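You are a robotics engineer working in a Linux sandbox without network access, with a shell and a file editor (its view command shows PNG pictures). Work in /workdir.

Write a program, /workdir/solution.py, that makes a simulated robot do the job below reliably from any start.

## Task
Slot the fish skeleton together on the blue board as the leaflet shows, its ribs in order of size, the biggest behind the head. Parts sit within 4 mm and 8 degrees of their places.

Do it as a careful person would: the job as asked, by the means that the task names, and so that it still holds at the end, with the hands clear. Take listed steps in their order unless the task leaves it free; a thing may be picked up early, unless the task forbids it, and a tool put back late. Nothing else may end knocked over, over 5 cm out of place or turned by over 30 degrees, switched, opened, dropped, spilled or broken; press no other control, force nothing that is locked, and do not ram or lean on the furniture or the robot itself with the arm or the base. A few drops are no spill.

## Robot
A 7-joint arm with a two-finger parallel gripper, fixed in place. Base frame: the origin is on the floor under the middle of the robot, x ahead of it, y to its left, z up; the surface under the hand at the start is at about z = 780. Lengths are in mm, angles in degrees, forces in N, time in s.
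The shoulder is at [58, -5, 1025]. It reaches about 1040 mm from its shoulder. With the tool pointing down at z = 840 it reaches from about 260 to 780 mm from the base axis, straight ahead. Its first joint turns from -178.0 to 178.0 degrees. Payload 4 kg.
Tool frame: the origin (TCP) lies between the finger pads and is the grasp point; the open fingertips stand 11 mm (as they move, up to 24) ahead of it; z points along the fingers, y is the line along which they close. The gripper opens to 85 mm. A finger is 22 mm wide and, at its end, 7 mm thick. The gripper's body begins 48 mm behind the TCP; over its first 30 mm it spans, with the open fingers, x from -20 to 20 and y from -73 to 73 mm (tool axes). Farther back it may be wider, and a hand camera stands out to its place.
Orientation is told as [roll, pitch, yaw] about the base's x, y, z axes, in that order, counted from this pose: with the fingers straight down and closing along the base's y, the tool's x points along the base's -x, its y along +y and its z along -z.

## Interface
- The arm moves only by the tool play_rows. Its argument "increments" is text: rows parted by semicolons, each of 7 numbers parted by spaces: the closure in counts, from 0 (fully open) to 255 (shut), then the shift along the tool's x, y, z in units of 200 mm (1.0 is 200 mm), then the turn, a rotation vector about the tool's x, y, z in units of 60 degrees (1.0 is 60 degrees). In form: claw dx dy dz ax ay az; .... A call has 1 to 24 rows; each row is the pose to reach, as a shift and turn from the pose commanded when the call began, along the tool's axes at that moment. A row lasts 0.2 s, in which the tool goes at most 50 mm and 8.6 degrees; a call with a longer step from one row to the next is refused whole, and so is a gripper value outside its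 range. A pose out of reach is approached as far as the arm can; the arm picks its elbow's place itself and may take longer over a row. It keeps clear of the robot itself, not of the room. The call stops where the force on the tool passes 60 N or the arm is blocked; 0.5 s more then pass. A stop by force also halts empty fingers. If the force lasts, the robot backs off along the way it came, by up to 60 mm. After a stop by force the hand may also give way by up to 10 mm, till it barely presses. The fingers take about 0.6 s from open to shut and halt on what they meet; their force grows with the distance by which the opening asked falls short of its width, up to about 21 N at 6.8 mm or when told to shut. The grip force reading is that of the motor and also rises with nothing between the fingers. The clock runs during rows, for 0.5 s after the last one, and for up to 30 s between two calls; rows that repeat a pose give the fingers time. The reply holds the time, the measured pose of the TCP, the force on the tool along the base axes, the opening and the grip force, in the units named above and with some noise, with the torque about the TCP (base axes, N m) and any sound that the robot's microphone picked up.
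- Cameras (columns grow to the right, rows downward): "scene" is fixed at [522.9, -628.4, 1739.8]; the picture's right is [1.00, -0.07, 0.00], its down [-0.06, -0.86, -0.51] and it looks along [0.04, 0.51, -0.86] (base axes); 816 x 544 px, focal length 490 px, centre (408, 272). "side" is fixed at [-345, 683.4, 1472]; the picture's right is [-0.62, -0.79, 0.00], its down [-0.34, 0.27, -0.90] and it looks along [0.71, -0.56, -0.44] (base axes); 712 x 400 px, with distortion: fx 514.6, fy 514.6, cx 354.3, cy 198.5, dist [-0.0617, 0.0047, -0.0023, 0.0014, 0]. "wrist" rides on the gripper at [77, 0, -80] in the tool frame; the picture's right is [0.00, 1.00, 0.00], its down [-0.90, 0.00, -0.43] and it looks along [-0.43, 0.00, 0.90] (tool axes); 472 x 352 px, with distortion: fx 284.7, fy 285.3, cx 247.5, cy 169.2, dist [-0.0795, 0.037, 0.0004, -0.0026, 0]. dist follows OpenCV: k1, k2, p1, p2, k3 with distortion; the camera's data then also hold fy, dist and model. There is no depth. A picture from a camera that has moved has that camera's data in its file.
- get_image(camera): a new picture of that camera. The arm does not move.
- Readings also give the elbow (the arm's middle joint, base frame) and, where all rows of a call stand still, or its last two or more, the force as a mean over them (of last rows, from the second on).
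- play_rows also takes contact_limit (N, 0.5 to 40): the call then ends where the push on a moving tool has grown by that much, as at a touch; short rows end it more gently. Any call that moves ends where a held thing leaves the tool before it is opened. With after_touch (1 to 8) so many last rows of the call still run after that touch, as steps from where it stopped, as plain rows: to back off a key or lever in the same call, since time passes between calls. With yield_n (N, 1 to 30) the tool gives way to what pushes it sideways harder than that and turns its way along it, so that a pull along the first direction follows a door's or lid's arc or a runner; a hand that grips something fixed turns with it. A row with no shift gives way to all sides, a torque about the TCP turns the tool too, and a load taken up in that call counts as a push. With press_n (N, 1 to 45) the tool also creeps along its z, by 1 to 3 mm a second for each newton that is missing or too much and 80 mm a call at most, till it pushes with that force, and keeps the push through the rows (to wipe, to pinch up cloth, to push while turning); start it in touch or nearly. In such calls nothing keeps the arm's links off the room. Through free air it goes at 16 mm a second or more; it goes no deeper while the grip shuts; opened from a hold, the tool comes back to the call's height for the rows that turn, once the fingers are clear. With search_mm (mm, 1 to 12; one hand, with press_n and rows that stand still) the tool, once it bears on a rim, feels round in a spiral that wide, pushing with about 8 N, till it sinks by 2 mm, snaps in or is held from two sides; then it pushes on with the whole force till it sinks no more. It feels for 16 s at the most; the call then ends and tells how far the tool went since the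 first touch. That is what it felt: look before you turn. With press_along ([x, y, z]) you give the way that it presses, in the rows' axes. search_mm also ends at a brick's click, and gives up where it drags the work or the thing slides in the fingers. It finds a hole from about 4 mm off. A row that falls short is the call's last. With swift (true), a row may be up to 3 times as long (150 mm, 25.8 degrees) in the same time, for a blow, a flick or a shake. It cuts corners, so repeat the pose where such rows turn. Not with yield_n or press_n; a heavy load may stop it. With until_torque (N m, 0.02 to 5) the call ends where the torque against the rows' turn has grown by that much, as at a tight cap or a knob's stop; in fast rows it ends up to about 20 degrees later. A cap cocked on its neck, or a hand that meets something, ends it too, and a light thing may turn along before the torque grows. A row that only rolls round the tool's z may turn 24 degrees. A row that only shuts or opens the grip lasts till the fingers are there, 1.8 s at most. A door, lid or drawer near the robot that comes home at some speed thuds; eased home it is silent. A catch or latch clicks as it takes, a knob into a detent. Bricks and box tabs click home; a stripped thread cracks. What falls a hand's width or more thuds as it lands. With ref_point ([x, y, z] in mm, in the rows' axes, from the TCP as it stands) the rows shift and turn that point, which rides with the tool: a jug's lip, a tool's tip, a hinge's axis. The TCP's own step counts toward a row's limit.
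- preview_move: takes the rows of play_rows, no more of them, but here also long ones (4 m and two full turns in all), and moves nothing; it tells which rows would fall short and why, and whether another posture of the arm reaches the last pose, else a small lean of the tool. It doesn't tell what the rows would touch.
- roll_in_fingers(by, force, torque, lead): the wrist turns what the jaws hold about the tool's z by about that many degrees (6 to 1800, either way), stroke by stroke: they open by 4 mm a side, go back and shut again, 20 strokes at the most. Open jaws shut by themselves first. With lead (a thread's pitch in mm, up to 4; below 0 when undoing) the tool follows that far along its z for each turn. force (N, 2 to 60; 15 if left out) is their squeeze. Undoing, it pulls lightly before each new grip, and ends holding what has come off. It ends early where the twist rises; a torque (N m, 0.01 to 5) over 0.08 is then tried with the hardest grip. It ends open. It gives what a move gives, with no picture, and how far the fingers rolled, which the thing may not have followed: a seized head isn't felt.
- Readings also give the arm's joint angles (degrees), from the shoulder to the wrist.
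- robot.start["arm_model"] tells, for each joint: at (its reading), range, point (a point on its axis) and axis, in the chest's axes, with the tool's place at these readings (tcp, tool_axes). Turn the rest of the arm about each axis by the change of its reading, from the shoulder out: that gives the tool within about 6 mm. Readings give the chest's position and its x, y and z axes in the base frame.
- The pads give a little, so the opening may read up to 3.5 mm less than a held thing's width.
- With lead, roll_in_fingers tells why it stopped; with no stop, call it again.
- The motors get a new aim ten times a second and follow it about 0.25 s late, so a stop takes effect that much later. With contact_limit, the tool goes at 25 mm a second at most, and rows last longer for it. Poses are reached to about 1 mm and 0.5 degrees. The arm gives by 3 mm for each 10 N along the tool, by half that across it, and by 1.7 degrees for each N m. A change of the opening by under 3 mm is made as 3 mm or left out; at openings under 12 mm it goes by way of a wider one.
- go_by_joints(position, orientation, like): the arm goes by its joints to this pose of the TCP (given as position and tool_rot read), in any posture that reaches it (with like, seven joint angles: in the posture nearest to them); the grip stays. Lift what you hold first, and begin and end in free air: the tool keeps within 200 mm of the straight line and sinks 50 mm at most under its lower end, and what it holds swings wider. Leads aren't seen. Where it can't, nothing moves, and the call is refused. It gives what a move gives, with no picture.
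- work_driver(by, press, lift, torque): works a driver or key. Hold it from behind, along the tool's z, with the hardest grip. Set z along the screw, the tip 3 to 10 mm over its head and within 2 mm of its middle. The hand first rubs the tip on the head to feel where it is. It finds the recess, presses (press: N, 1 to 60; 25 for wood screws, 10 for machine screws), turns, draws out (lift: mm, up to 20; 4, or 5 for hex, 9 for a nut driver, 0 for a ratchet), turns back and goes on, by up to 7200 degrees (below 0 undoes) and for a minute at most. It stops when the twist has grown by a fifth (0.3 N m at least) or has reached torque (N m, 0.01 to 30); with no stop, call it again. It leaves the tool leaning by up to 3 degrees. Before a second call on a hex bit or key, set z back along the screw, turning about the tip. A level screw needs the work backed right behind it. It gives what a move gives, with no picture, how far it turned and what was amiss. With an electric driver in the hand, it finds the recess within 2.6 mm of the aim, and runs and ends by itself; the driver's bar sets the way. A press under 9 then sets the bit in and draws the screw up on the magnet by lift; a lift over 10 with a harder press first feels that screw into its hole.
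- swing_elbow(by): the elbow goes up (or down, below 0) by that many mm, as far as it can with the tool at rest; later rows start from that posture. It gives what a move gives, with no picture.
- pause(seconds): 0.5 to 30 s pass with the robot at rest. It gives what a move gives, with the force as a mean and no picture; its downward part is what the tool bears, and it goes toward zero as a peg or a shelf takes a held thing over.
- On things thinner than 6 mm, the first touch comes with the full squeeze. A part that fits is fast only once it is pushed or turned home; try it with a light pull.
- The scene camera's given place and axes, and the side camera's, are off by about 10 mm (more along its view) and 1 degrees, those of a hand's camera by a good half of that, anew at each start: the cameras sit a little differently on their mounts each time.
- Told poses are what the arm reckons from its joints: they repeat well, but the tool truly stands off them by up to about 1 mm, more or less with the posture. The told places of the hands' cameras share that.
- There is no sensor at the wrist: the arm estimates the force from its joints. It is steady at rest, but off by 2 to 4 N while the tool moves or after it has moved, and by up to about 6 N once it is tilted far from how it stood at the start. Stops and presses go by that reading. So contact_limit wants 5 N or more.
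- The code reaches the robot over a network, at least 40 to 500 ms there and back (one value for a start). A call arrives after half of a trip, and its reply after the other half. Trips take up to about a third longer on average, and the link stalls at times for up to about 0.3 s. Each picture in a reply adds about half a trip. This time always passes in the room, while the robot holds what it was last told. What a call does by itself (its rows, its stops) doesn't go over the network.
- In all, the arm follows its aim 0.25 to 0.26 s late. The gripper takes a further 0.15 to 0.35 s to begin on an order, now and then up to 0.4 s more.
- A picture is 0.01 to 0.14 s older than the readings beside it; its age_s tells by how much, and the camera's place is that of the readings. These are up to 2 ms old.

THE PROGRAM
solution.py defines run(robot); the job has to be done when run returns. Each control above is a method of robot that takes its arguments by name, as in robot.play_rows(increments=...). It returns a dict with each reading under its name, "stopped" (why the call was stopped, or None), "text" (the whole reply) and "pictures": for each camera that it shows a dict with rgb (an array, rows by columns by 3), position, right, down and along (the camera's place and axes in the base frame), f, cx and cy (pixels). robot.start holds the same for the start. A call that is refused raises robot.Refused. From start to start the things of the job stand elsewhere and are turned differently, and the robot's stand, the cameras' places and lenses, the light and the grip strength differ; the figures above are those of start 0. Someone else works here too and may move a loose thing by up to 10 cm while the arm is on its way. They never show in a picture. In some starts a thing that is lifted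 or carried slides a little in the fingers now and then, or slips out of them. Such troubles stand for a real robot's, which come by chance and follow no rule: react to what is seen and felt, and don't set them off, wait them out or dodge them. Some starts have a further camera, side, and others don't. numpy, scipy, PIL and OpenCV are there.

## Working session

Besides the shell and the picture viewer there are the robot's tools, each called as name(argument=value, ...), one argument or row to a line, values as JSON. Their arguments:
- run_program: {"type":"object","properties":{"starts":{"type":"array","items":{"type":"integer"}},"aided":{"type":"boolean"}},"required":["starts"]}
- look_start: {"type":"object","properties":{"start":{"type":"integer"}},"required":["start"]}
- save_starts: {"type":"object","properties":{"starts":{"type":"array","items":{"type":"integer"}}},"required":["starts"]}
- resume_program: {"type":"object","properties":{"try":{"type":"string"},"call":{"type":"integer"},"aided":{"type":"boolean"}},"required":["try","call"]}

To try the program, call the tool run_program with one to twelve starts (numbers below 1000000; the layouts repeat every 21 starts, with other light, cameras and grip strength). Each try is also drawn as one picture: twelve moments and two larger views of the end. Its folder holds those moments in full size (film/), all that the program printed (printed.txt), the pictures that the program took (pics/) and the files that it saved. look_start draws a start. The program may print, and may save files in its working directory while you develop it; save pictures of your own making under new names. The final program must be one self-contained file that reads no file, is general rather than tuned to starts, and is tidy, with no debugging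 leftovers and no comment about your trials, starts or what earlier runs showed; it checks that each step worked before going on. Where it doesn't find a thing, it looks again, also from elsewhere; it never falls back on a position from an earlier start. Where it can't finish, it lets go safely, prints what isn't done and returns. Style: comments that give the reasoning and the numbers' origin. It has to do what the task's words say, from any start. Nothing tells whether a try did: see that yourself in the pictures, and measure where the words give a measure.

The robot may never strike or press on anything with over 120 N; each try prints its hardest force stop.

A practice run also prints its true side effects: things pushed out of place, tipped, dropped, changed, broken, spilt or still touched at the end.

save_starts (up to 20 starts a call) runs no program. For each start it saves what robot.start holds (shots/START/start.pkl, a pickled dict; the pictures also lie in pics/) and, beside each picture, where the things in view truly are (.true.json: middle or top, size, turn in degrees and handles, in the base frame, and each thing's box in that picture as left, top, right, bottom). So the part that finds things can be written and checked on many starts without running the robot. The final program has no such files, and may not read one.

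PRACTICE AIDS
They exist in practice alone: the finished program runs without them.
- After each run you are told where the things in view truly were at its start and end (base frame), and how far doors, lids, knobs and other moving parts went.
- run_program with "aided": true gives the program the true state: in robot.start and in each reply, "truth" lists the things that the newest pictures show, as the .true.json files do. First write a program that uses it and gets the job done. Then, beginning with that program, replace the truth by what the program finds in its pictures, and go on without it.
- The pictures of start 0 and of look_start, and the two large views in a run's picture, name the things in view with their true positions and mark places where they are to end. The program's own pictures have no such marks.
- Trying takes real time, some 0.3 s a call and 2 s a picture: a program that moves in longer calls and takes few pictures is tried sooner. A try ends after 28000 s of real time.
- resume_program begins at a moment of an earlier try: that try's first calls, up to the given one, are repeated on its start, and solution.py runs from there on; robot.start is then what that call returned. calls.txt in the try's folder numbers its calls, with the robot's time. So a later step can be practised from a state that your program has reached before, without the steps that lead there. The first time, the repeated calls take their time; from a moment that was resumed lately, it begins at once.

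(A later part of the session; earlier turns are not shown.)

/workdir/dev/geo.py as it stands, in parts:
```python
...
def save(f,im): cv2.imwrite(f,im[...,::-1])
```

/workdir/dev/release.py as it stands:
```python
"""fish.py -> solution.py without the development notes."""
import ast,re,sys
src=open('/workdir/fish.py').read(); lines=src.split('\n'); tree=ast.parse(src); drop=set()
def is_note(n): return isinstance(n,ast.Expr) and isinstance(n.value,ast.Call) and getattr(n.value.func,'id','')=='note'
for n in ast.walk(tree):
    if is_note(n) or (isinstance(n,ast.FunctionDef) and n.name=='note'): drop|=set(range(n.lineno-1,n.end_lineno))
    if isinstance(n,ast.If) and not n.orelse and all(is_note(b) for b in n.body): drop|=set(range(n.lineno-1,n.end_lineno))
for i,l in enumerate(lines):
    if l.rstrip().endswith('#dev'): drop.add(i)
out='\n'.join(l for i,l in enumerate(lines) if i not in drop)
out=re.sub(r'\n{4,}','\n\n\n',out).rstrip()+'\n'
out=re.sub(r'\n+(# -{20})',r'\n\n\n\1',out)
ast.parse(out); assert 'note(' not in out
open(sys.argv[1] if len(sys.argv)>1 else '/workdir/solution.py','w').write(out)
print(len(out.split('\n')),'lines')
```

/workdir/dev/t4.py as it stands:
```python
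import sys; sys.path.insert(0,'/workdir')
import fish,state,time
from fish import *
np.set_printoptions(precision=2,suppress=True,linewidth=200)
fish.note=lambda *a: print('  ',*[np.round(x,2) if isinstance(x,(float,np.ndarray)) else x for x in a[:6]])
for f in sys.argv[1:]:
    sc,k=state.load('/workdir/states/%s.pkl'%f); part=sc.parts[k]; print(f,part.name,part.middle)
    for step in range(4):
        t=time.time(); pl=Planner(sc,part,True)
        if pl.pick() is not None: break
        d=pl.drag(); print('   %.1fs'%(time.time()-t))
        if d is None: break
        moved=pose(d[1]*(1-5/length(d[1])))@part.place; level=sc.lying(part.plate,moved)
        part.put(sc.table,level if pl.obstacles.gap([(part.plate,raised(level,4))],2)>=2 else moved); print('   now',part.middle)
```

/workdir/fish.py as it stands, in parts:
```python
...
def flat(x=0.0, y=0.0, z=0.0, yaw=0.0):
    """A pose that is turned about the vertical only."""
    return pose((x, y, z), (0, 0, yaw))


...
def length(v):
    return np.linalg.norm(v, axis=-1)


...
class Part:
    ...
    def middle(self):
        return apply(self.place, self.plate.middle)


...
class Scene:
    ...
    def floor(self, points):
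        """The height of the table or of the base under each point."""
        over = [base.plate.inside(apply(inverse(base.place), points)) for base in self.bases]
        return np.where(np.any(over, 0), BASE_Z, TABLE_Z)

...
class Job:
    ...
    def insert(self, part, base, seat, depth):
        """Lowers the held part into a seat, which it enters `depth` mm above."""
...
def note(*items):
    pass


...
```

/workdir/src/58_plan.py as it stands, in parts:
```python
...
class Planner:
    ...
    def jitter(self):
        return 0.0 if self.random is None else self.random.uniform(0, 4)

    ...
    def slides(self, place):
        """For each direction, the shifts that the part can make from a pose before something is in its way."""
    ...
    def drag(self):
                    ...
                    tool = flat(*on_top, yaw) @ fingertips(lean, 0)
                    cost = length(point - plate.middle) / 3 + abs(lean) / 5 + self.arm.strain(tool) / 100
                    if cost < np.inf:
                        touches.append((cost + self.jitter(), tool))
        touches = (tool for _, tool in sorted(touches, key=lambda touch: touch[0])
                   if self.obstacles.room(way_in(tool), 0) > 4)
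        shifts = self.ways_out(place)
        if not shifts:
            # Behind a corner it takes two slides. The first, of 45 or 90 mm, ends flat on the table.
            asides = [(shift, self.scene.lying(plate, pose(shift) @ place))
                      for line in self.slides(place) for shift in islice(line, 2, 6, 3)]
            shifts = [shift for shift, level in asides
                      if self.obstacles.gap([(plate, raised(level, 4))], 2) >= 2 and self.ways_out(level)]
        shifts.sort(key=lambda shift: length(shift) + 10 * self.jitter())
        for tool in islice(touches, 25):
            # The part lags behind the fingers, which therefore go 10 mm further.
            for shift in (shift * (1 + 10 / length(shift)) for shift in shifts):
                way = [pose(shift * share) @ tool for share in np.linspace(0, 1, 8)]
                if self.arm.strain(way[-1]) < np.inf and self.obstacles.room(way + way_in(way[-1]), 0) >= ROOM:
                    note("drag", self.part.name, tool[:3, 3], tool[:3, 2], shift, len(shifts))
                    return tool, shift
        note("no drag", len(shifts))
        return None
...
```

```bash
cd /workdir; python3 - <<'E'
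import sys; sys.path.insert(0,'dev')
p='src/58_plan.py'; s=open(p).read()
s=s.replace("""            # Behind a corner it takes two slides. The first, of 45 or 90 mm, ends flat on the table.
""","""            # Behind a corner it takes two slides. After the first, of 45 or 90 mm, the part is to lie flat.
""")
s=s.replace("""        shifts.sort(key=lambda shift: length(shift) + 10 * self.jitter())
""","""        # The shortest is best, but a leaning part slides off a base more surely than up onto it.
        climbs = [max(self.scene.floor([self.part.middle + shift])[0] - self.part.middle[2], 0) for shift in shifts]
        costs = [length(shift) + 15 * climb + 10 * self.jitter() for shift, climb in zip(shifts, climbs)]
        shifts = [shifts[k] for k in np.argsort(costs)]
""")
open(p,'w').write(s)
E
./build.sh; cd dev; python3 t4.py rib303 rib303b spine238b spine226 nodrag292 drag1201
```

```text
rib303 rib 5 [ 768.97 -440.91  799.92]
   drag rib 5 [ 765.92 -439.15  829.49] [ 0.37 -0.21 -0.91] [-35.6  201.89   0.  ] 1
   1.0s
   now [ 734.24 -243.95  783.  ]
   grip rib 5 edges [ 0.  1. -0.] [0. 0. 1.] 0
rib303b rib 5 [ 775.85 -424.69  795.89]
   drag rib 5 [ 772.8  -422.92  825.39] [ 0.37 -0.21 -0.91] [42.13 35.35  0.  ] 8
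   4.0s
   now [ 814.15 -392.55  783.  ]
   drag rib 5 [ 811.1  -390.78  812.4 ] [ 0.37 -0.21 -0.91] [-87.5  151.55   0.  ] 1
   0.4s
   now [ 729.15 -245.32  783.  ]
   grip rib 5 edges [ 0. -1. -0.] [ 0. -0.  1.] 0
spine238b backbone [725.62  22.42 794.74]
   drag backbone [725.62  22.42 821.8 ] [ 0. -0. -1.] [12.5  21.65  0.  ] 3
   1.0s
   now [735.62  39.74 794.74]
   grip backbone edges [ 0.   -0.99 -0.1 ] [-1. -0.  0.] 0
spine226 backbone [ 849.99 -156.74  796.61]
   no drag 0
   1.0s
nodrag292 rib 2 [ 739.87 -260.51  794.58]
   no drag 0
   1.8s
drag1201 rib 2 [ 739.87 -260.51  794.58]
   drag rib 2 [ 739.98 -244.42  827.29] [-0. -0. -1.] [ 9.55 54.16  0.  ] 4
   2.0s
   now [ 748.55 -211.27  801.  ]
   grip rib 2 edges [ 0.   -0.74 -0.67] [ 0.    0.67 -0.74] 0
```

```bash
cd /workdir; python3 dev/release.py; awk 'length>120' solution.py | wc -l; python3 -m pyflakes solution.py 2>&1 | head; grep -c "note(" solution.py; cp solution.py solution_v5.py; rm -rf src_v5; cp -r src src_v5; diff solution_v4.py solution_v5.py | head -70
```

```text
2122 lines
0
python3.13: No module named pyflakes
0
3c3
< from itertools import islice, product
---
> from itertools import islice, product, takewhile
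1768a1769,1784
>     def slides(self, place):
>         """For each direction, the shifts that the part can make from a pose before something is in its way."""
>         plate = self.part.plate
>         start = self.obstacles.gap([(plate, raised(place, 4))], 2)
> 
>         def is_clear(shift):
>             return (self.obstacles.gap([(plate, raised(pose(shift) @ place, 4))], 2) >= 0.7 * start
>                     and self.scene.table.plate.inside(apply(pose(shift) @ place, plate.border)).all())
> 
>         return [takewhile(is_clear, np.outer(range(15, 241, 15), flat(yaw=yaw)[:3, 0])) for yaw in range(0, 360, 20)]
> 
>     def ways_out(self, place):
>         """The least shift in each direction after which the part lies free."""
>         return [shift for line in self.slides(place)
>                 for shift in islice((each for each in line if self.lies_free(pose(each) @ place)), 1)]
> 
1788,1798c1804,1814
<         # Where the part gets free, sliding in each direction for as long as nothing is in its way.
<         start, shifts = self.obstacles.gap([(plate, raised(place, 4))], 2), []
<         for yaw in range(0, 360, 20):
<             for distance in range(15, 241, 15):
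<                 shift = flat(*apply(flat(yaw=yaw), (distance, 0, 0)))
<                 if (self.obstacles.gap([(plate, raised(shift @ place, 4))], 2) < min(start, 2) * 0.7
<                         or not self.scene.table.plate.inside(apply(shift @ place, plate.border)).all()):
<                     break
<                 if self.lies_free(shift @ place):
<                     shifts.append((distance + 10 * self.jitter(), shift[:3, 3] * (1 + 10 / distance)))
<                     break
---
>         shifts = self.ways_out(place)
>         if not shifts:
>             # Behind a corner it takes two slides. After the first, of 45 or 90 mm, the part is to lie flat.
>             asides = [(shift, self.scene.lying(plate, pose(shift) @ place))
>                       for line in self.slides(place) for shift in islice(line, 2, 6, 3)]
>             shifts = [shift for shift, level in asides
>                       if self.obstacles.gap([(plate, raised(level, 4))], 2) >= 2 and self.ways_out(level)]
>         # The shortest is best, but a leaning part slides off a base more surely than up onto it.
>         climbs = [max(self.scene.floor([self.part.middle + shift])[0] - self.part.middle[2], 0) for shift in shifts]
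>         costs = [length(shift) + 15 * climb + 10 * self.jitter() for shift, climb in zip(shifts, climbs)]
>         shifts = [shifts[k] for k in np.argsort(costs)]
1800c1816,1817
<             for _, shift in sorted(shifts, key=lambda each: each[0]):
---
>             # The part lags behind the fingers, which therefore go 10 mm further.
>             for shift in (shift * (1 + 10 / length(shift)) for shift in shifts):
```

run_program(
  starts=[312,313,314,315,316,317,318,319,320,321,322,325],
)

```text
start 312: the program ran to its end; ended at 847 s after 404 calls; force stops 0; side effects: none; picture: runs/036_start312/film.png
truly, at the start (base frame, mm): fish backbone middle [718.0, -167.0, 838.0], turned -94.0 degrees; fish rib middle [566.0, 301.0, 833.0], turned -100.0 degrees; fish rib middle [559.0, 264.0, 855.0], turned -100.0 degrees; fish rib middle [552.0, 226.0, 819.0], turned -100.0 degrees; fish rib middle [546.0, 189.0, 842.0], turned -100.0 degrees; fish rib middle [539.0, 151.0, 828.0], turned -100.0 degrees; forked prop middle [641.0, 256.0, 829.0], turned -100.0 degrees; plywood seaweed middle [626.0, 172.0, 821.0], turned -100.0 degrees; fish rib middle [520.0, -417.0, 846.0], turned -92.0 degrees; fish rib middle [519.0, -455.0, 823.0], turned -92.0 degrees; fish rib middle [518.0, -493.0, 851.0], turned -92.0 degrees; fish rib middle [517.0, -531.0, 837.0], turned -92.0 degrees; forked prop middle [602.0, -431.0, 829.0], turned -92.0 degrees; plywood seaweed middle [599.0, -516.0, 821.0], turned -92.0 degrees; blue display board middle [582.0, -100.0, 789.0], turned -90.0 degrees; slotted block middle [584.0, 220.0, 789.0], turned -100.0 degrees
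truly, at the end (base frame, mm): fish backbone middle [582.0, -97.0, 879.0], turned -90.0 degrees; fish rib middle [582.0, -130.0, 878.0], turned -90.0 degrees; fish rib middle [582.0, 5.0, 878.0], turned -90.0 degrees; fish rib middle [582.0, -212.0, 878.0], turned -90.0 degrees; fish rib middle [582.0, -76.0, 878.0], turned -90.0 degrees; fish rib middle [582.0, -157.0, 878.0], turned -90.0 degrees; forked prop middle [582.0, 57.0, 829.0], turned -90.0 degrees; plywood seaweed middle [530.0, -176.0, 821.0], turned 90.0 degrees; fish rib middle [582.0, -49.0, 878.0], turned -90.0 degrees; fish rib middle [582.0, -184.0, 878.0], turned -90.0 degrees; fish rib middle [582.0, -22.0, 878.0], turned -90.0 degrees; fish rib middle [582.0, -103.0, 878.0], turned -90.0 degrees; forked prop middle [582.0, -259.0, 829.0], turned -90.0 degrees; plywood seaweed middle [634.0, -26.0, 821.0], turned -90.0 degrees; blue display board middle [582.0, -101.0, 789.0], turned -90.0 degrees; grooved strip middle [717.0, -172.0, 789.0], turned -94.0 degrees
The skeleton is complete.

start 313: the program ran to its end; ended at 788 s after 387 calls; force stops 0; side effects: none; picture: runs/036_start313/film.png
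truly, at the start (base frame, mm): fish backbone middle [718.0, 61.0, 838.0], turned -96.0 degrees; fish rib middle [465.0, 431.0, 833.0], turned -79.0 degrees; fish rib middle [472.0, 394.0, 855.0], turned -79.0 degrees; fish rib middle [479.0, 357.0, 819.0], turned -79.0 degrees; fish rib middle [487.0, 319.0, 842.0], turned -79.0 degrees; fish rib middle [494.0, 282.0, 828.0], turned -79.0 degrees; forked prop middle [551.0, 417.0, 829.0], turned -79.0 degrees; plywood seaweed middle [567.0, 333.0, 821.0], turned -79.0 degrees; fish rib middle [673.0, -277.0, 846.0], turned -105.0 degrees; fish rib middle [663.0, -313.0, 823.0], turned -105.0 degrees; fish rib middle [653.0, -350.0, 851.0], turned -105.0 degrees; fish rib middle [643.0, -387.0, 837.0], turned -105.0 degrees; forked prop middle [749.0, -310.0, 829.0], turned -105.0 degrees; plywood seaweed middle [727.0, -392.0, 821.0], turned -105.0 degrees; slotted block middle [511.0, 363.0, 789.0], turned -79.0 degrees
truly, at the end (base frame, mm): fish backbone middle [582.0, 5.0, 879.0], turned -90.0 degrees; fish rib middle [582.0, -29.0, 878.0], turned -90.0 degrees; fish rib middle [582.0, 106.0, 878.0], turned -90.0 degrees; fish rib middle [582.0, -110.0, 878.0], turned -90.0 degrees; fish rib middle [582.0, 25.0, 878.0], turned -90.0 degrees; fish rib middle [582.0, -56.0, 878.0], turned -90.0 degrees; forked prop middle [582.0, -158.0, 829.0], turned 90.0 degrees; plywood seaweed middle [530.0, -75.0, 821.0], turned 90.0 degrees; fish rib middle [582.0, 52.0, 878.0], turned -90.0 degrees; fish rib middle [582.0, -83.0, 878.0], turned -90.0 degrees; fish rib middle [582.0, 79.0, 878.0], turned -90.0 degrees; fish rib middle [582.0, -2.0, 878.0], turned -90.0 degrees; forked prop middle [582.0, 158.0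, 829.0], turned -90.0 degrees; plywood seaweed middle [634.0, 75.0, 821.0], turned -90.0 degrees; blue display board middle [582.0, 0.0, 789.0], turned -90.0 degrees; grooved strip middle [718.0, 57.0, 789.0], turned -96.0 degrees
The skeleton is complete.

start 314: the program ran to its end; ended at 867 s after 410 calls; force stops 0; side effects: none; picture: runs/036_start314/film.png
truly, at the start (base frame, mm): fish backbone middle [748.0, -191.0, 838.0], turned -94.0 degrees; fish rib middle [490.0, 244.0, 833.0], turned -77.0 degrees; fish rib middle [499.0, 207.0, 855.0], turned -77.0 degrees; fish rib middle [507.0, 170.0, 819.0], turned -77.0 degrees; fish rib middle [516.0, 133.0, 842.0], turned -77.0 degrees; fish rib middle [525.0, 96.0, 828.0], turned -77.0 degrees; forked prop middle [577.0, 233.0, 829.0], turned -77.0 degrees; plywood seaweed middle [596.0, 150.0, 821.0], turned -77.0 degrees; fish rib middle [490.0, -452.0, 846.0], turned -69.0 degrees; fish rib middle [504.0, -487.0, 823.0], turned -69.0 degrees; fish rib middle [518.0, -523.0, 851.0], turned -69.0 degrees; fish rib middle [532.0, -558.0, 837.0], turned -69.0 degrees; forked prop middle [571.0, -433.0, 829.0], turned -69.0 degrees; plywood seaweed middle [602.0, -513.0, 821.0], turned -69.0 degrees; blue display board middle [582.0, -150.0, 789.0], turned -90.0 degrees; slotted block middle [539.0, 177.0, 789.0], turned -77.0 degrees
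truly, at the end (base frame, mm): fish backbone middle [580.0, -144.0, 879.0], turned -90.0 degrees; fish rib middle [581.0, -178.0, 878.0], turned -90.0 degrees; fish rib middle [581.0, -43.0, 878.0], turned -90.0 degrees; fish rib middle [580.0, -259.0, 878.0], turned -90.0 degrees; fish rib middle [581.0, -124.0, 878.0], turned -90.0 degrees; fish rib middle [580.0, -205.0, 878.0], turned -90.0 degrees; forked prop middle [581.0, 9.0, 829.0], turned -90.0 degrees; plywood seaweed middle [528.0, -224.0, 821.0], turned 90.0 degrees; fish rib middle [581.0, -97.0, 878.0], turned -90.0 degrees; fish rib middle [580.0, -232.0, 878.0], turned -90.0 degrees; fish rib middle [581.0, -70.0, 878.0], turned -90.0 degrees; fish rib middle [581.0, -151.0, 878.0], turned -90.0 degrees; forked prop middle [580.0, -307.0, 829.0], turned -90.0 degrees; plywood seaweed middle [633.0, -74.0, 821.0], turned -90.0 degrees; blue display board middle [581.0, -149.0, 789.0], turned -90.0 degrees; grooved strip middle [748.0, -196.0, 789.0], turned -93.0 degrees
The skeleton is complete.

start 315: the program ran to its end; ended at 880 s after 387 calls; force stops 0; side effects: none; picture: runs/036_start315/film.png
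truly, at the start (base frame, mm): fish backbone middle [733.0, -2.0, 838.0], turned -101.0 degrees; fish rib middle [535.0, 352.0, 833.0], turned -123.0 degrees; fish rib middle [514.0, 320.0, 855.0], turned -123.0 degrees; fish rib middle [493.0, 288.0, 819.0], turned -123.0 degrees; fish rib middle [472.0, 257.0, 842.0], turned -123.0 degrees; fish rib middle [451.0, 225.0, 828.0], turned -123.0 degrees; forked prop middle [586.0, 281.0, 829.0], turned -123.0 degrees; plywood seaweed middle [539.0, 210.0, 821.0], turned -123.0 degrees; fish rib middle [516.0, -410.0, 846.0], turned -72.0 degrees; fish rib middle [527.0, -446.0, 823.0], turned -72.0 degrees; fish rib middle [538.0, -482.0, 851.0], turned -72.0 degrees; fish rib middle [550.0, -519.0, 837.0], turned -72.0 degrees; forked prop middle [597.0, -397.0, 829.0], turned -72.0 degrees; plywood seaweed middle [623.0, -478.0, 821.0], turned -72.0 degrees; slotted block middle [519.0, 271.0, 789.0], turned -123.0 degrees; blue display board middle [582.0, -100.0, 789.0], turned -90.0 degrees
truly, at the end (base frame, mm): fish backbone middle [582.0, -97.0, 879.0], turned -90.0 degrees; fish rib middle [582.0, -131.0, 878.0], turned -90.0 degrees; fish rib middle [582.0, 4.0, 878.0], turned -90.0 degrees; fish rib middle [582.0, -211.0, 878.0], turned -90.0 degrees; fish rib middle [582.0, -77.0, 878.0], turned -90.0 degrees; fish rib middle [582.0, -158.0, 878.0], turned -90.0 degrees; forked prop middle [582.0, 57.0, 829.0], turned -90.0 degrees; plywood seaweed middle [530.0, -177.0, 821.0], turned 90.0 degrees; fish rib middle [582.0, -50.0, 878.0], turned -90.0 degrees; fish rib middle [582.0, -185.0, 878.0], turned -90.0 degrees; fish rib middle [582.0, -23.0, 878.0], turned -90.0 degrees; fish rib middle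 [582.0, -104.0, 878.0], turned 90.0 degrees; forked prop middle [582.0, -259.0, 829.0], turned -90.0 degrees; plywood seaweed middle [633.0, -26.0, 821.0], turned -90.0 degrees; blue display board middle [582.0, -101.0, 789.0], turned -90.0 degrees; grooved strip middle [732.0, -6.0, 789.0], turned -101.0 degrees
The skeleton is complete.

start 316: the program ran to its end; ended at 622 s after 324 calls; force stops 0; side effects: none; picture: runs/036_start316/film.png
truly, at the start (base frame, mm): fish backbone middle [772.0, -115.0, 838.0], turned -86.0 degrees; fish rib middle [474.0, 337.0, 833.0], turned -86.0 degrees; fish rib middle [477.0, 299.0, 855.0], turned -86.0 degrees; fish rib middle [480.0, 261.0, 819.0], turned -86.0 degrees; fish rib middle [483.0, 223.0, 842.0], turned -86.0 degrees; fish rib middle [486.0, 185.0, 828.0], turned -86.0 degrees; forked prop middle [559.0, 312.0, 829.0], turned -86.0 degrees; plywood seaweed middle [565.0, 227.0, 821.0], turned -86.0 degrees; fish rib middle [474.0, -432.0, 846.0], turned -65.0 degrees; fish rib middle [490.0, -466.0, 823.0], turned -65.0 degrees; fish rib middle [506.0, -500.0, 851.0], turned -65.0 degrees; fish rib middle [522.0, -535.0, 837.0], turned -65.0 degrees; forked prop middle [553.0, -408.0, 829.0], turned -65.0 degrees; plywood seaweed middle [589.0, -485.0, 821.0], turned -65.0 degrees; blue display board middle [582.0, -100.0, 789.0], turned -90.0 degrees; slotted block middle [527.0, -470.0, 789.0], turned -65.0 degrees
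truly, at the end (base frame, mm): fish backbone middle [581.0, -95.0, 879.0], turned -90.0 degrees; fish rib middle [581.0, -128.0, 878.0], turned -90.0 degrees; fish rib middle [582.0, 7.0, 878.0], turned -90.0 degrees; fish rib middle [581.0, -209.0, 878.0], turned -90.0 degrees; fish rib middle [582.0, -74.0, 878.0], turned -90.0 degrees; fish rib middle [581.0, -155.0, 878.0], turned -90.0 degrees; forked prop middle [582.0, 59.0, 829.0], turned -90.0 degrees; plywood seaweed middle [529.0, -174.0, 821.0], turned 90.0 degrees; fish rib middle [582.0, -47.0, 878.0], turned -90.0 degrees; fish rib middle [581.0, -182.0, 878.0], turned -90.0 degrees; fish rib middle [582.0, -20.0, 878.0], turned -90.0 degrees; fish rib middle [581.0, -101.0, 878.0], turned -90.0 degrees; forked prop middle [581.0, -257.0, 829.0], turned -90.0 degrees; plywood seaweed middle [634.0, -24.0, 821.0], turned -90.0 degrees; blue display board middle [582.0, -99.0, 789.0], turned -90.0 degrees; grooved strip middle [773.0, -119.0, 789.0], turned -86.0 degrees
The skeleton is complete.

start 317: the program ran to its end; ended at 829 s after 367 calls; force stops 0; side effects: none; picture: runs/036_start317/film.png
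truly, at the start (base frame, mm): fish backbone middle [843.0, 16.0, 838.0], turned -86.0 degrees; fish rib middle [561.0, 394.0, 833.0], turned -64.0 degrees; fish rib middle [577.0, 360.0, 855.0], turned -64.0 degrees; fish rib middle [594.0, 326.0, 819.0], turned -64.0 degrees; fish rib middle [611.0, 292.0, 842.0], turned -64.0 degrees; fish rib middle [627.0, 258.0, 828.0], turned -64.0 degrees; forked prop middle [648.0, 403.0, 829.0], turned -64.0 degrees; plywood seaweed middle [685.0, 326.0, 821.0], turned -64.0 degrees; fish rib middle [513.0, -337.0, 846.0], turned -54.0 degrees; fish rib middle [535.0, -368.0, 823.0], turned -54.0 degrees; fish rib middle [557.0, -398.0, 851.0], turned -54.0 degrees; fish rib middle [579.0, -429.0, 837.0], turned -54.0 degrees; forked prop middle [586.0, -299.0, 829.0], turned -54.0 degrees; plywood seaweed middle [636.0, -368.0, 821.0], turned -54.0 degrees; blue display board middle [682.0, 0.0, 789.0], turned -90.0 degrees
truly, at the end (base frame, mm): fish backbone middle [682.0, 4.0, 879.0], turned -90.0 degrees; fish rib middle [682.0, -30.0, 878.0], turned -90.0 degrees; fish rib middle [682.0, 105.0, 878.0], turned -90.0 degrees; fish rib middle [682.0, -111.0, 878.0], turned -90.0 degrees; fish rib middle [682.0, 24.0, 878.0], turned -90.0 degrees; fish rib middle [682.0, -57.0, 878.0], turned -90.0 degrees; forked prop middle [682.0, 157.0, 829.0], turned -90.0 degrees; plywood seaweed middle [629.0, -76.0, 821.0], turned 90.0 degrees; fish rib middle [682.0, 51.0, 878.0], turned -90.0 degrees; fish rib middle [682.0, -84.0, 878.0], turned -90.0 degrees; fish rib middle [682.0, 78.0, 878.0], turned -90.0 degrees; fish rib middle [682.0, -3.0, 878.0], turned -90.0 degrees; forked prop middle [682.0, -159.0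, 829.0], turned -90.0 degrees; plywood seaweed middle [734.0, 74.0, 821.0], turned 90.0 degrees; blue display board middle [682.0, 0.0, 789.0], turned -90.0 degrees; grooved strip middle [846.0, 13.0, 789.0], turned -85.0 degrees
The skeleton is complete.

start 318: the program ran to its end; ended at 716 s after 325 calls; force stops 0; side effects: none; picture: runs/036_start318/film.png
truly, at the start (base frame, mm): fish backbone middle [811.0, 29.0, 838.0], turned -96.0 degrees; fish rib middle [602.0, 350.0, 833.0], turned -103.0 degrees; fish rib middle [593.0, 313.0, 855.0], turned -103.0 degrees; fish rib middle [584.0, 276.0, 819.0], turned -103.0 degrees; fish rib middle [575.0, 239.0, 842.0], turned -103.0 degrees; fish rib middle [567.0, 202.0, 828.0], turned -103.0 degrees; forked prop middle [675.0, 301.0, 829.0], turned -103.0 degrees; plywood seaweed middle [655.0, 218.0, 821.0], turned -103.0 degrees; fish rib middle [599.0, -324.0, 846.0], turned -106.0 degrees; fish rib middle [589.0, -360.0, 823.0], turned -106.0 degrees; fish rib middle [578.0, -397.0, 851.0], turned -106.0 degrees; fish rib middle [568.0, -433.0, 837.0], turned -106.0 degrees; forked prop middle [675.0, -357.0, 829.0], turned -106.0 degrees; plywood seaweed middle [652.0, -439.0, 821.0], turned -106.0 degrees; blue display board middle [632.0, -50.0, 789.0], turned -90.0 degrees; slotted block middle [614.0, -387.0, 789.0], turned -106.0 degrees
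truly, at the end (base frame, mm): fish backbone middle [633.0, -46.0, 879.0], turned -90.0 degrees; fish rib middle [633.0, -79.0, 878.0], turned -90.0 degrees; fish rib middle [632.0, 56.0, 878.0], turned -90.0 degrees; fish rib middle [632.0, -160.0, 878.0], turned -90.0 degrees; fish rib middle [632.0, -25.0, 878.0], turned -90.0 degrees; fish rib middle [633.0, -106.0, 878.0], turned -90.0 degrees; forked prop middle [632.0, 108.0, 829.0], turned -90.0 degrees; plywood seaweed middle [580.0, -125.0, 821.0], turned 90.0 degrees; fish rib middle [633.0, 2.0, 878.0], turned -90.0 degrees; fish rib middle [633.0, -133.0, 878.0], turned -90.0 degrees; fish rib middle [632.0, 29.0, 878.0], turned -90.0 degrees; fish rib middle [633.0, -52.0, 878.0], turned -90.0 degrees; forked prop middle [632.0, -208.0, 829.0], turned -90.0 degrees; plywood seaweed middle [684.0, 24.0, 821.0], turned 90.0 degrees; blue display board middle [632.0, -50.0, 789.0], turned -90.0 degrees; grooved strip middle [813.0, 23.0, 789.0], turned -96.0 degrees
The skeleton is complete.

start 319: the program ran to its end; ended at 643 s after 317 calls; force stops 0; side effects: none; picture: runs/036_start319/film.png
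truly, at the start (base frame, mm): fish backbone middle [756.0, -36.0, 838.0], turned -86.0 degrees; fish rib middle [584.0, 422.0, 833.0], turned -101.0 degrees; fish rib middle [577.0, 384.0, 855.0], turned -101.0 degrees; fish rib middle [569.0, 347.0, 819.0], turned -101.0 degrees; fish rib middle [562.0, 310.0, 842.0], turned -101.0 degrees; fish rib middle [554.0, 273.0, 828.0], turned -101.0 degrees; forked prop middle [659.0, 375.0, 829.0], turned -101.0 degrees; plywood seaweed middle [642.0, 292.0, 821.0], turned -101.0 degrees; fish rib middle [596.0, -314.0, 846.0], turned -87.0 degrees; fish rib middle [598.0, -352.0, 823.0], turned -87.0 degrees; fish rib middle [600.0, -390.0, 851.0], turned -87.0 degrees; fish rib middle [602.0, -428.0, 837.0], turned -87.0 degrees; forked prop middle [679.0, -322.0, 829.0], turned -87.0 degrees; plywood seaweed middle [683.0, -407.0, 821.0], turned -87.0 degrees; slotted block middle [631.0, -369.0, 789.0], turned -87.0 degrees
truly, at the end (base frame, mm): fish backbone middle [582.0, 4.0, 879.0], turned -90.0 degrees; fish rib middle [582.0, -29.0, 878.0], turned -90.0 degrees; fish rib middle [582.0, 106.0, 878.0], turned -90.0 degrees; fish rib middle [582.0, -110.0, 878.0], turned -90.0 degrees; fish rib middle [582.0, 25.0, 878.0], turned -90.0 degrees; fish rib middle [582.0, -56.0, 878.0], turned -90.0 degrees; forked prop middle [582.0, 158.0, 829.0], turned -90.0 degrees; plywood seaweed middle [530.0, -76.0, 821.0], turned 90.0 degrees; fish rib middle [582.0, 52.0, 878.0], turned -90.0 degrees; fish rib middle [582.0, -83.0, 878.0], turned -90.0 degrees; fish rib middle [582.0, 79.0, 878.0], turned -90.0 degrees; fish rib middle [582.0, -2.0, 878.0], turned -90.0 degrees; forked prop middle [582.0, -158.0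, 829.0], turned -90.0 degrees; plywood seaweed middle [634.0, 75.0, 821.0], turned 90.0 degrees; blue display board middle [582.0, 0.0, 789.0], turned -90.0 degrees; grooved strip middle [756.0, -40.0, 789.0], turned -86.0 degrees
The skeleton is complete.

start 320: the program ran to its end; ended at 689 s after 314 calls; force stops 0; side effects: none; picture: runs/036_start320/film.png
truly, at the start (base frame, mm): fish backbone middle [715.0, -262.0, 838.0], turned -83.0 degrees; fish rib middle [580.0, 254.0, 833.0], turned -63.0 degrees; fish rib middle [597.0, 220.0, 855.0], turned -63.0 degrees; fish rib middle [615.0, 187.0, 819.0], turned -63.0 degrees; fish rib middle [632.0, 153.0, 842.0], turned -63.0 degrees; fish rib middle [649.0, 119.0, 828.0], turned -63.0 degrees; forked prop middle [667.0, 264.0, 829.0], turned -63.0 degrees; plywood seaweed middle [706.0, 189.0, 821.0], turned -63.0 degrees; fish rib middle [473.0, -450.0, 846.0], turned -93.0 degrees; fish rib middle [471.0, -488.0, 823.0], turned -93.0 degrees; fish rib middle [469.0, -526.0, 851.0], turned -93.0 degrees; fish rib middle [468.0, -564.0, 837.0], turned -93.0 degrees; forked prop middle [554.0, -466.0, 829.0], turned -93.0 degrees; plywood seaweed middle [550.0, -551.0, 821.0], turned -93.0 degrees; slotted block middle [643.0, 201.0, 789.0], turned -63.0 degrees; blue display board middle [582.0, -150.0, 789.0], turned -90.0 degrees
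truly, at the end (base frame, mm): fish backbone middle [582.0, -145.0, 879.0], turned -90.0 degrees; fish rib middle [582.0, -179.0, 878.0], turned -90.0 degrees; fish rib middle [582.0, -44.0, 878.0], turned -90.0 degrees; fish rib middle [581.0, -260.0, 878.0], turned -90.0 degrees; fish rib middle [582.0, -125.0, 878.0], turned -90.0 degrees; fish rib middle [582.0, -206.0, 878.0], turned -90.0 degrees; forked prop middle [582.0, 8.0, 829.0], turned -90.0 degrees; plywood seaweed middle [530.0, -225.0, 821.0], turned -90.0 degrees; fish rib middle [582.0, -98.0, 878.0], turned -90.0 degrees; fish rib middle [582.0, -233.0, 878.0], turned -90.0 degrees; fish rib middle [582.0, -71.0, 878.0], turned -90.0 degrees; fish rib middle [582.0, -152.0, 878.0], turned -90.0 degrees; forked prop middle [581.0, -308.0, 829.0], turned -90.0 degrees; plywood seaweed middle [634.0, -75.0, 821.0], turned -90.0 degrees; blue display board middle [582.0, -150.0, 789.0], turned -90.0 degrees; grooved strip middle [715.0, -267.0, 789.0], turned -83.0 degrees
The skeleton is complete.

start 321: the program ran to its end; ended at 618 s after 322 calls; force stops 0; side effects: none; picture: runs/036_start321/film.png
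truly, at the start (base frame, mm): fish backbone middle [764.0, -70.0, 838.0], turned -79.0 degrees; fish rib middle [504.0, 288.0, 833.0], turned -70.0 degrees; fish rib middle [518.0, 252.0, 855.0], turned -70.0 degrees; fish rib middle [531.0, 216.0, 819.0], turned -70.0 degrees; fish rib middle [544.0, 181.0, 842.0], turned -70.0 degrees; fish rib middle [557.0, 145.0, 828.0], turned -70.0 degrees; forked prop middle [592.0, 287.0, 829.0], turned -70.0 degrees; plywood seaweed middle [621.0, 207.0, 821.0], turned -70.0 degrees; fish rib middle [471.0, -410.0, 846.0], turned -62.0 degrees; fish rib middle [489.0, -444.0, 823.0], turned -62.0 degrees; fish rib middle [507.0, -477.0, 851.0], turned -62.0 degrees; fish rib middle [525.0, -510.0, 837.0], turned -62.0 degrees; forked prop middle [549.0, -382.0, 829.0], turned -62.0 degrees; plywood seaweed middle [589.0, -456.0, 821.0], turned -62.0 degrees; blue display board middle [582.0, -100.0, 789.0], turned -90.0 degrees; slotted block middle [526.0, -445.0, 789.0], turned -62.0 degrees
truly, at the end (base frame, mm): fish backbone middle [581.0, -95.0, 879.0], turned -90.0 degrees; fish rib middle [582.0, -129.0, 878.0], turned -90.0 degrees; fish rib middle [581.0, 6.0, 878.0], turned -90.0 degrees; fish rib middle [581.0, -210.0, 878.0], turned -90.0 degrees; fish rib middle [581.0, -75.0, 878.0], turned -90.0 degrees; fish rib middle [582.0, -156.0, 878.0], turned -90.0 degrees; forked prop middle [581.0, 58.0, 829.0], turned -90.0 degrees; plywood seaweed middle [530.0, -175.0, 821.0], turned -90.0 degrees; fish rib middle [581.0, -48.0, 878.0], turned -90.0 degrees; fish rib middle [582.0, -183.0, 878.0], turned -90.0 degrees; fish rib middle [581.0, -21.0, 878.0], turned -90.0 degrees; fish rib middle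 [582.0, -102.0, 878.0], turned -90.0 degrees; forked prop middle [582.0, -258.0, 829.0], turned -90.0 degrees; plywood seaweed middle [634.0, -25.0, 821.0], turned -89.0 degrees; blue display board middle [582.0, -100.0, 789.0], turned -90.0 degrees; grooved strip middle [765.0, -74.0, 789.0], turned -78.0 degrees
The skeleton is complete.

start 322: the program ran to its end; ended at 654 s after 338 calls; force stops 0; side effects: none; picture: runs/036_start322/film.png
truly, at the start (base frame, mm): fish backbone middle [819.0, 59.0, 838.0], turned -90.0 degrees; fish rib middle [536.0, 390.0, 833.0], turned -83.0 degrees; fish rib middle [541.0, 352.0, 855.0], turned -83.0 degrees; fish rib middle [545.0, 315.0, 819.0], turned -83.0 degrees; fish rib middle [550.0, 277.0, 842.0], turned -83.0 degrees; fish rib middle [554.0, 239.0, 828.0], turned -83.0 degrees; forked prop middle [621.0, 369.0, 829.0], turned -83.0 degrees; plywood seaweed middle [631.0, 285.0, 821.0], turned -83.0 degrees; fish rib middle [591.0, -292.0, 846.0], turned -112.0 degrees; fish rib middle [577.0, -327.0, 823.0], turned -112.0 degrees; fish rib middle [563.0, -362.0, 851.0], turned -112.0 degrees; fish rib middle [549.0, -397.0, 837.0], turned -112.0 degrees; forked prop middle [663.0, -333.0, 829.0], turned -112.0 degrees; plywood seaweed middle [631.0, -412.0, 821.0], turned -112.0 degrees; slotted block middle [599.0, -356.0, 789.0], turned -112.0 degrees
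truly, at the end (base frame, mm): fish backbone middle [632.0, 5.0, 879.0], turned -90.0 degrees; fish rib middle [632.0, -29.0, 878.0], turned -90.0 degrees; fish rib middle [632.0, 106.0, 878.0], turned -90.0 degrees; fish rib middle [632.0, -110.0, 878.0], turned -90.0 degrees; fish rib middle [632.0, 25.0, 878.0], turned -90.0 degrees; fish rib middle [632.0, -56.0, 878.0], turned -90.0 degrees; forked prop middle [632.0, -158.0, 829.0], turned -90.0 degrees; plywood seaweed middle [580.0, -76.0, 821.0], turned 90.0 degrees; fish rib middle [632.0, 52.0, 878.0], turned -90.0 degrees; fish rib middle [633.0, -83.0, 878.0], turned -90.0 degrees; fish rib middle [632.0, 79.0, 878.0], turned -90.0 degrees; fish rib middle [632.0, -2.0, 878.0], turned -90.0 degrees; forked prop middle [632.0, 158.0, 829.0], turned -90.0 degrees; plywood seaweed middle [684.0, 74.0, 821.0], turned 90.0 degrees; blue display board middle [632.0, 0.0, 789.0], turned -90.0 degrees; grooved strip middle [822.0, 55.0, 789.0], turned -90.0 degrees
The skeleton is complete.

start 325: the program ran to its end; ended at 620 s after 319 calls; force stops 0; side effects: none; picture: runs/036_start325/film.png
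truly, at the start (base frame, mm): fish backbone middle [554.0, -531.0, 838.0], turned -134.0 degrees; fish rib middle [632.0, -73.0, 833.0], turned -130.0 degrees; fish rib middle [607.0, -102.0, 855.0], turned -130.0 degrees; fish rib middle [583.0, -131.0, 819.0], turned -130.0 degrees; fish rib middle [558.0, -160.0, 842.0], turned -130.0 degrees; fish rib middle [534.0, -189.0, 828.0], turned -130.0 degrees; forked prop middle [674.0, -150.0, 829.0], turned -130.0 degrees; plywood seaweed middle [620.0, -215.0, 821.0], turned -130.0 degrees; fish rib middle [116.0, -622.0, 846.0], turned -147.0 degrees; fish rib middle [85.0, -643.0, 823.0], turned -147.0 degrees; fish rib middle [53.0, -663.0, 851.0], turned -147.0 degrees; fish rib middle [21.0, -684.0, 837.0], turned -147.0 degrees; forked prop middle [151.0, -697.0, 829.0], turned -147.0 degrees; plywood seaweed middle [80.0, -744.0, 821.0], turned -147.0 degrees; slotted block middle [86.0, -680.0, 789.0], turned -147.0 degrees
truly, at the end (base frame, mm): fish backbone middle [415.0, -479.0, 879.0], turned -135.0 degrees; fish rib middle [392.0, -503.0, 878.0], turned -135.0 degrees; fish rib middle [487.0, -408.0, 878.0], turned -135.0 degrees; fish rib middle [334.0, -560.0, 878.0], turned -135.0 degrees; fish rib middle [430.0, -465.0, 878.0], turned -136.0 degrees; fish rib middle [373.0, -522.0, 878.0], turned -135.0 degrees; forked prop middle [524.0, -371.0, 829.0], turned -135.0 degrees; plywood seaweed middle [322.0, -499.0, 821.0], turned 45.0 degrees; fish rib middle [449.0, -446.0, 878.0], turned -135.0 degrees; fish rib middle [354.0, -541.0, 878.0], turned -135.0 degrees; fish rib middle [468.0, -427.0, 878.0], turned -135.0 degrees; fish rib middle [411.0, -484.0, 878.0], turned -135.0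 degrees; forked prop middle [300.0, -594.0, 829.0], turned -135.0 degrees; plywood seaweed middle [501.0, -466.0, 821.0], turned -135.0 degrees; blue display board middle [412.0, -482.0, 789.0], turned -135.0 degrees; grooved strip middle [550.0, -534.0, 789.0], turned -134.0 degrees
The skeleton is complete.
```

```bash
cd /workdir; cmp solution.py solution_v5.py && echo "solution.py is v5"; cat > /tmp/chk.py <<'E'
import numpy as np
# start: board xy, board turn, backbone xy, ribs xy in truth order (sizes 6,1,9,4,7,3,8,2,5), props, weeds
R={
312:((582,-101),-90,(582,-97),[(582,-130),(582,5),(582,-212),(582,-76),(582,-157),(582,-49),(582,-184),(582,-22),(582,-103)],[(582,57),(582,-259)],[(530,-176),(634,-26)]),
313:((582,0),-90,(582,5),[(582,-29),(582,106),(582,-110),(582,25),(582,-56),(582,52),(582,-83),(582,79),(582,-2)],[(582,158),(582,-158)],[(530,-75),(634,75)]),
314:((581,-149),-90,(580,-144),[(581,-178),(581,-43),(580,-259),(581,-124),(580,-205),(581,-97),(580,-232),(581,-70),(581,-151)],[(581,9),(580,-307)],[(528,-224),(633,-74)]),
315:((582,-101),-90,(582,-97),[(582,-131),(582,4),(582,-211),(582,-77),(582,-158),(582,-50),(582,-185),(582,-23),(582,-104)],[(582,57),(582,-259)],[(530,-177),(633,-26)]),
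316:((582,-99),-90,(581,-95),[(581,-128),(582,7),(581,-209),(582,-74),(581,-155),(582,-47),(581,-182),(582,-20),(581,-101)],[(582,59),(581,-257)],[(529,-174),(634,-24)]),
317:((682,0),-90,(682,4),[(682,-30),(682,105),(682,-111),(682,24),(682,-57),(682,51),(682,-84),(682,78),(682,-3)],[(682,157),(682,-159)],[(629,-76),(734,74)]),
318:((632,-50),-90,(633,-46),[(633,-79),(632,56),(632,-160),(632,-25),(633,-106),(633,2),(633,-133),(632,29),(633,-52)],[(632,108),(632,-208)],[(580,-125),(684,24)]),
319:((582,0),-90,(582,4),[(582,-29),(582,106),(582,-110),(582,25),(582,-56),(582,52),(582,-83),(582,79),(582,-2)],[(582,158),(582,-158)],[(530,-76),(634,75)]),
320:((582,-150),-90,(582,-145),[(582,-179),(582,-44),(581,-260),(582,-125),(582,-206),(582,-98),(582,-233),(582,-71),(582,-152)],[(582,8),(581,-308)],[(530,-225),(634,-75)]),
321:((582,-100),-90,(581,-95),[(582,-129),(581,6),(581,-210),(581,-75),(582,-156),(581,-48),(582,-183),(581,-21),(582,-102)],[(581,58),(582,-258)],[(530,-175),(634,-25)]),
322:((632,0),-90,(632,5),[(632,-29),(632,106),(632,-110),(632,25),(632,-56),(632,52),(633,-83),(632,79),(632,-2)],[(632,158),(632,-158)],[(580,-76),(684,74)]),
325:((412,-482),-135,(415,-479),[(392,-503),(487,-408),(334,-560),(430,-465),(373,-522),(449,-446),(354,-541),(468,-427),(411,-484)],[(524,-371),(300,-594)],[(322,-499),(501,-466)]),
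}
sizes=[6,1,9,4,7,3,8,2,5]
for s,(b,t,sp,ribs,props,weeds) in R.items():
    a=np.radians(t+180); M=np.array([[np.cos(a),np.sin(a)],[-np.sin(a),np.cos(a)]])
    got=(np.array([sp]+ribs+props+weeds)-b)@M.T
    want=np.array([(4.5,0)]+[(106-27*(k-1),0) for k in sizes]+[(158,0),(-158,0),(-75,52),(75,-52)])
    print(s,'worst %.1f mm'%np.linalg.norm(got-want,axis=1).max())
E
python3 /tmp/chk.py
python3 - <<'E'
from PIL import Image, ImageDraw
ss=[312,313,314]
for name,ss in (('a',[312,313,314]),('b',[315,317,322])):
    im=Image.new('RGB',(1280,600*3))
    for k,s in enumerate(ss):
        a=Image.open('/workdir/runs/036_start%d/film.png'%s).convert('RGB').crop((0,0,1280,600)); ImageDraw.Draw(a).text((60,2),'START %d'%s,fill=(255,0,255)); im.paste(a,(0,600*k))
    im.save('/tmp/films_%s.png'%name)
E
for s in 312 313 314 315 317 322; do echo $s $(awk '{print substr($4,1,1)}' runs/036_start$s/calls.txt | tr -d '\n'); done
```

```text
solution.py is v5
312 worst 1.0 mm
313 worst 0.5 mm
314 worst 1.1 mm
315 worst 1.0 mm
316 worst 1.1 mm
317 worst 1.4 mm
318 worst 1.1 mm
319 worst 1.0 mm
320 worst 1.0 mm
321 worst 1.1 mm
322 worst 1.0 mm
325 worst 1.0 mm
312 pgpgpgpgpsgpgpgpgpgpsgpgppgpgpgpgpgpgpgpgppppppgppgppppppppppgpgpgppppppgppgppppppgpgpppppppgppgppppppppppppppppppppgpgppppppgppgppppppppppppppppgpgpgppppppgppgppppppgpgppppppgppgppppppgpgppppppgppgppppppgpgppppppgppgpppppppgpgppppppgppgpppppppgpgppppppppppgppgpgpgpgpgpppppppppppppppppsgpgpgpgpsgpppppppppsgppgppppppppgpgppppppgppgpppppppgpgppppppgppgppppppgpgppppppgppgppppppgpgppppppgppgpppppppgpgpgpp
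313 pgpgpgpgpsgpgpgpgpgpsgpgppgpgpgpgpgpgpgpgppppppppppgpgpgpgpgpgpgpgpppppppppppppgpgppgpgpgpgpgpppppppppppgppgpppppppgpgppppppgppgpppppppgpgpgpppppppgppgppppppppppppppppgpgppppppgppgppppppgpgpgppppppgppgpppppppgpgppppppgppgppppppgpgppppppgppgpppppppgpgppppppgppgppppppgpgppppppgppgppppppgpgppppppgppgppppppgpgppppppgppgppppppgpgppppppgppgppppppgpgppppppgppgppppppgpgppppppgppgppppppgpgpgpp
314 pgpgpgpgpgpgpgpgpgpgpgppgpgpgpgpgpgpgpgppppppgppgppppppgpgpgppppppgppgppppppgppgpppppppgppgppppppppppppgpgppppppgppgppppppppppgpgpgppppppgppgppppppppgpgppppppgppgppppppgpgppppppgppgppppppgpgppppppgppgppppppgpgppppppgppgppppppgpgppppppppppgpgpgppgpgpgpgpgppppppppgpgpgppgpgpgpgpgppppppppppppppppsgpgpgpgpgpppppppppppgppgppppppppgpgppppppgppgppppppgpgppppppgppgppppppgpgppppppgppgppppppgpgppppppgppgppppppgpgpgpp
315 pgpgpgpgpsgpgpgpgpgpsgpgppgpgpgpgpgpgpgpgppppppgppgppppppgpgppppppgppgppppppgpgpppppppgppgppppppppppppgpgppppppgppgppppppgpgpgppppppgppgpppppppgpgppppppgppgppppppgpgppppppgppgppppppgpgppppppgppgppppppgpgppppppgppgppppppgpgppppppppppgpgpgpgppsgpgpgpgpgpppgpgpgpgpgppsppppppppgppgppppppgpgppppppgppgppppppgpgppppppgppgppppppgpgppppppgppgpppppppgpgppppppgppgppppppgpgppppppgppgppppppgpgpgpp
317 pgpgpgpgpsgpgpgpgpgpgpsgppgpgpgpgpgpgpgpgppppppgppgppppppppppgpgpgppppppgppgppppppppppgppgpppppppgppgppppppppppppppppppppppppppgpgpppppppgppgpppppppppppppppppppppppppppgpgpgppppppgppgppppppgpgppppppgppgppppppgpgppppppgppgppppppgpgppppppgppgppppppgpgppppppgppgppppppgpgppppppgppgppppppgpgppppppgppgppppppgpgppppppgppgppppppgpgppppppgppgppppppgpgppppppgppgppppppgpgpgpp
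322 pgpgpgpgpgpgpgpgpgpgpsgppgpgpgpgpgpgpgpgppppppgppgppppppppppgpgpgppppppgppgppppppgppgpppppppsgppgppppppppppppgpgpppppppgppgpppppppppppppgpgpgppppppgppgpppppppgpgppppppgppgppppppgpgppppppgppgppppppgpgppppppgppgppppppgpgppppppgppgppppppgpgppppppgppgppppppgpgppppppgppgpppppppgpgppppppgppgppppppgpgppppppgppgppppppgpgppppppgppgpppppppgpgpgpp
```

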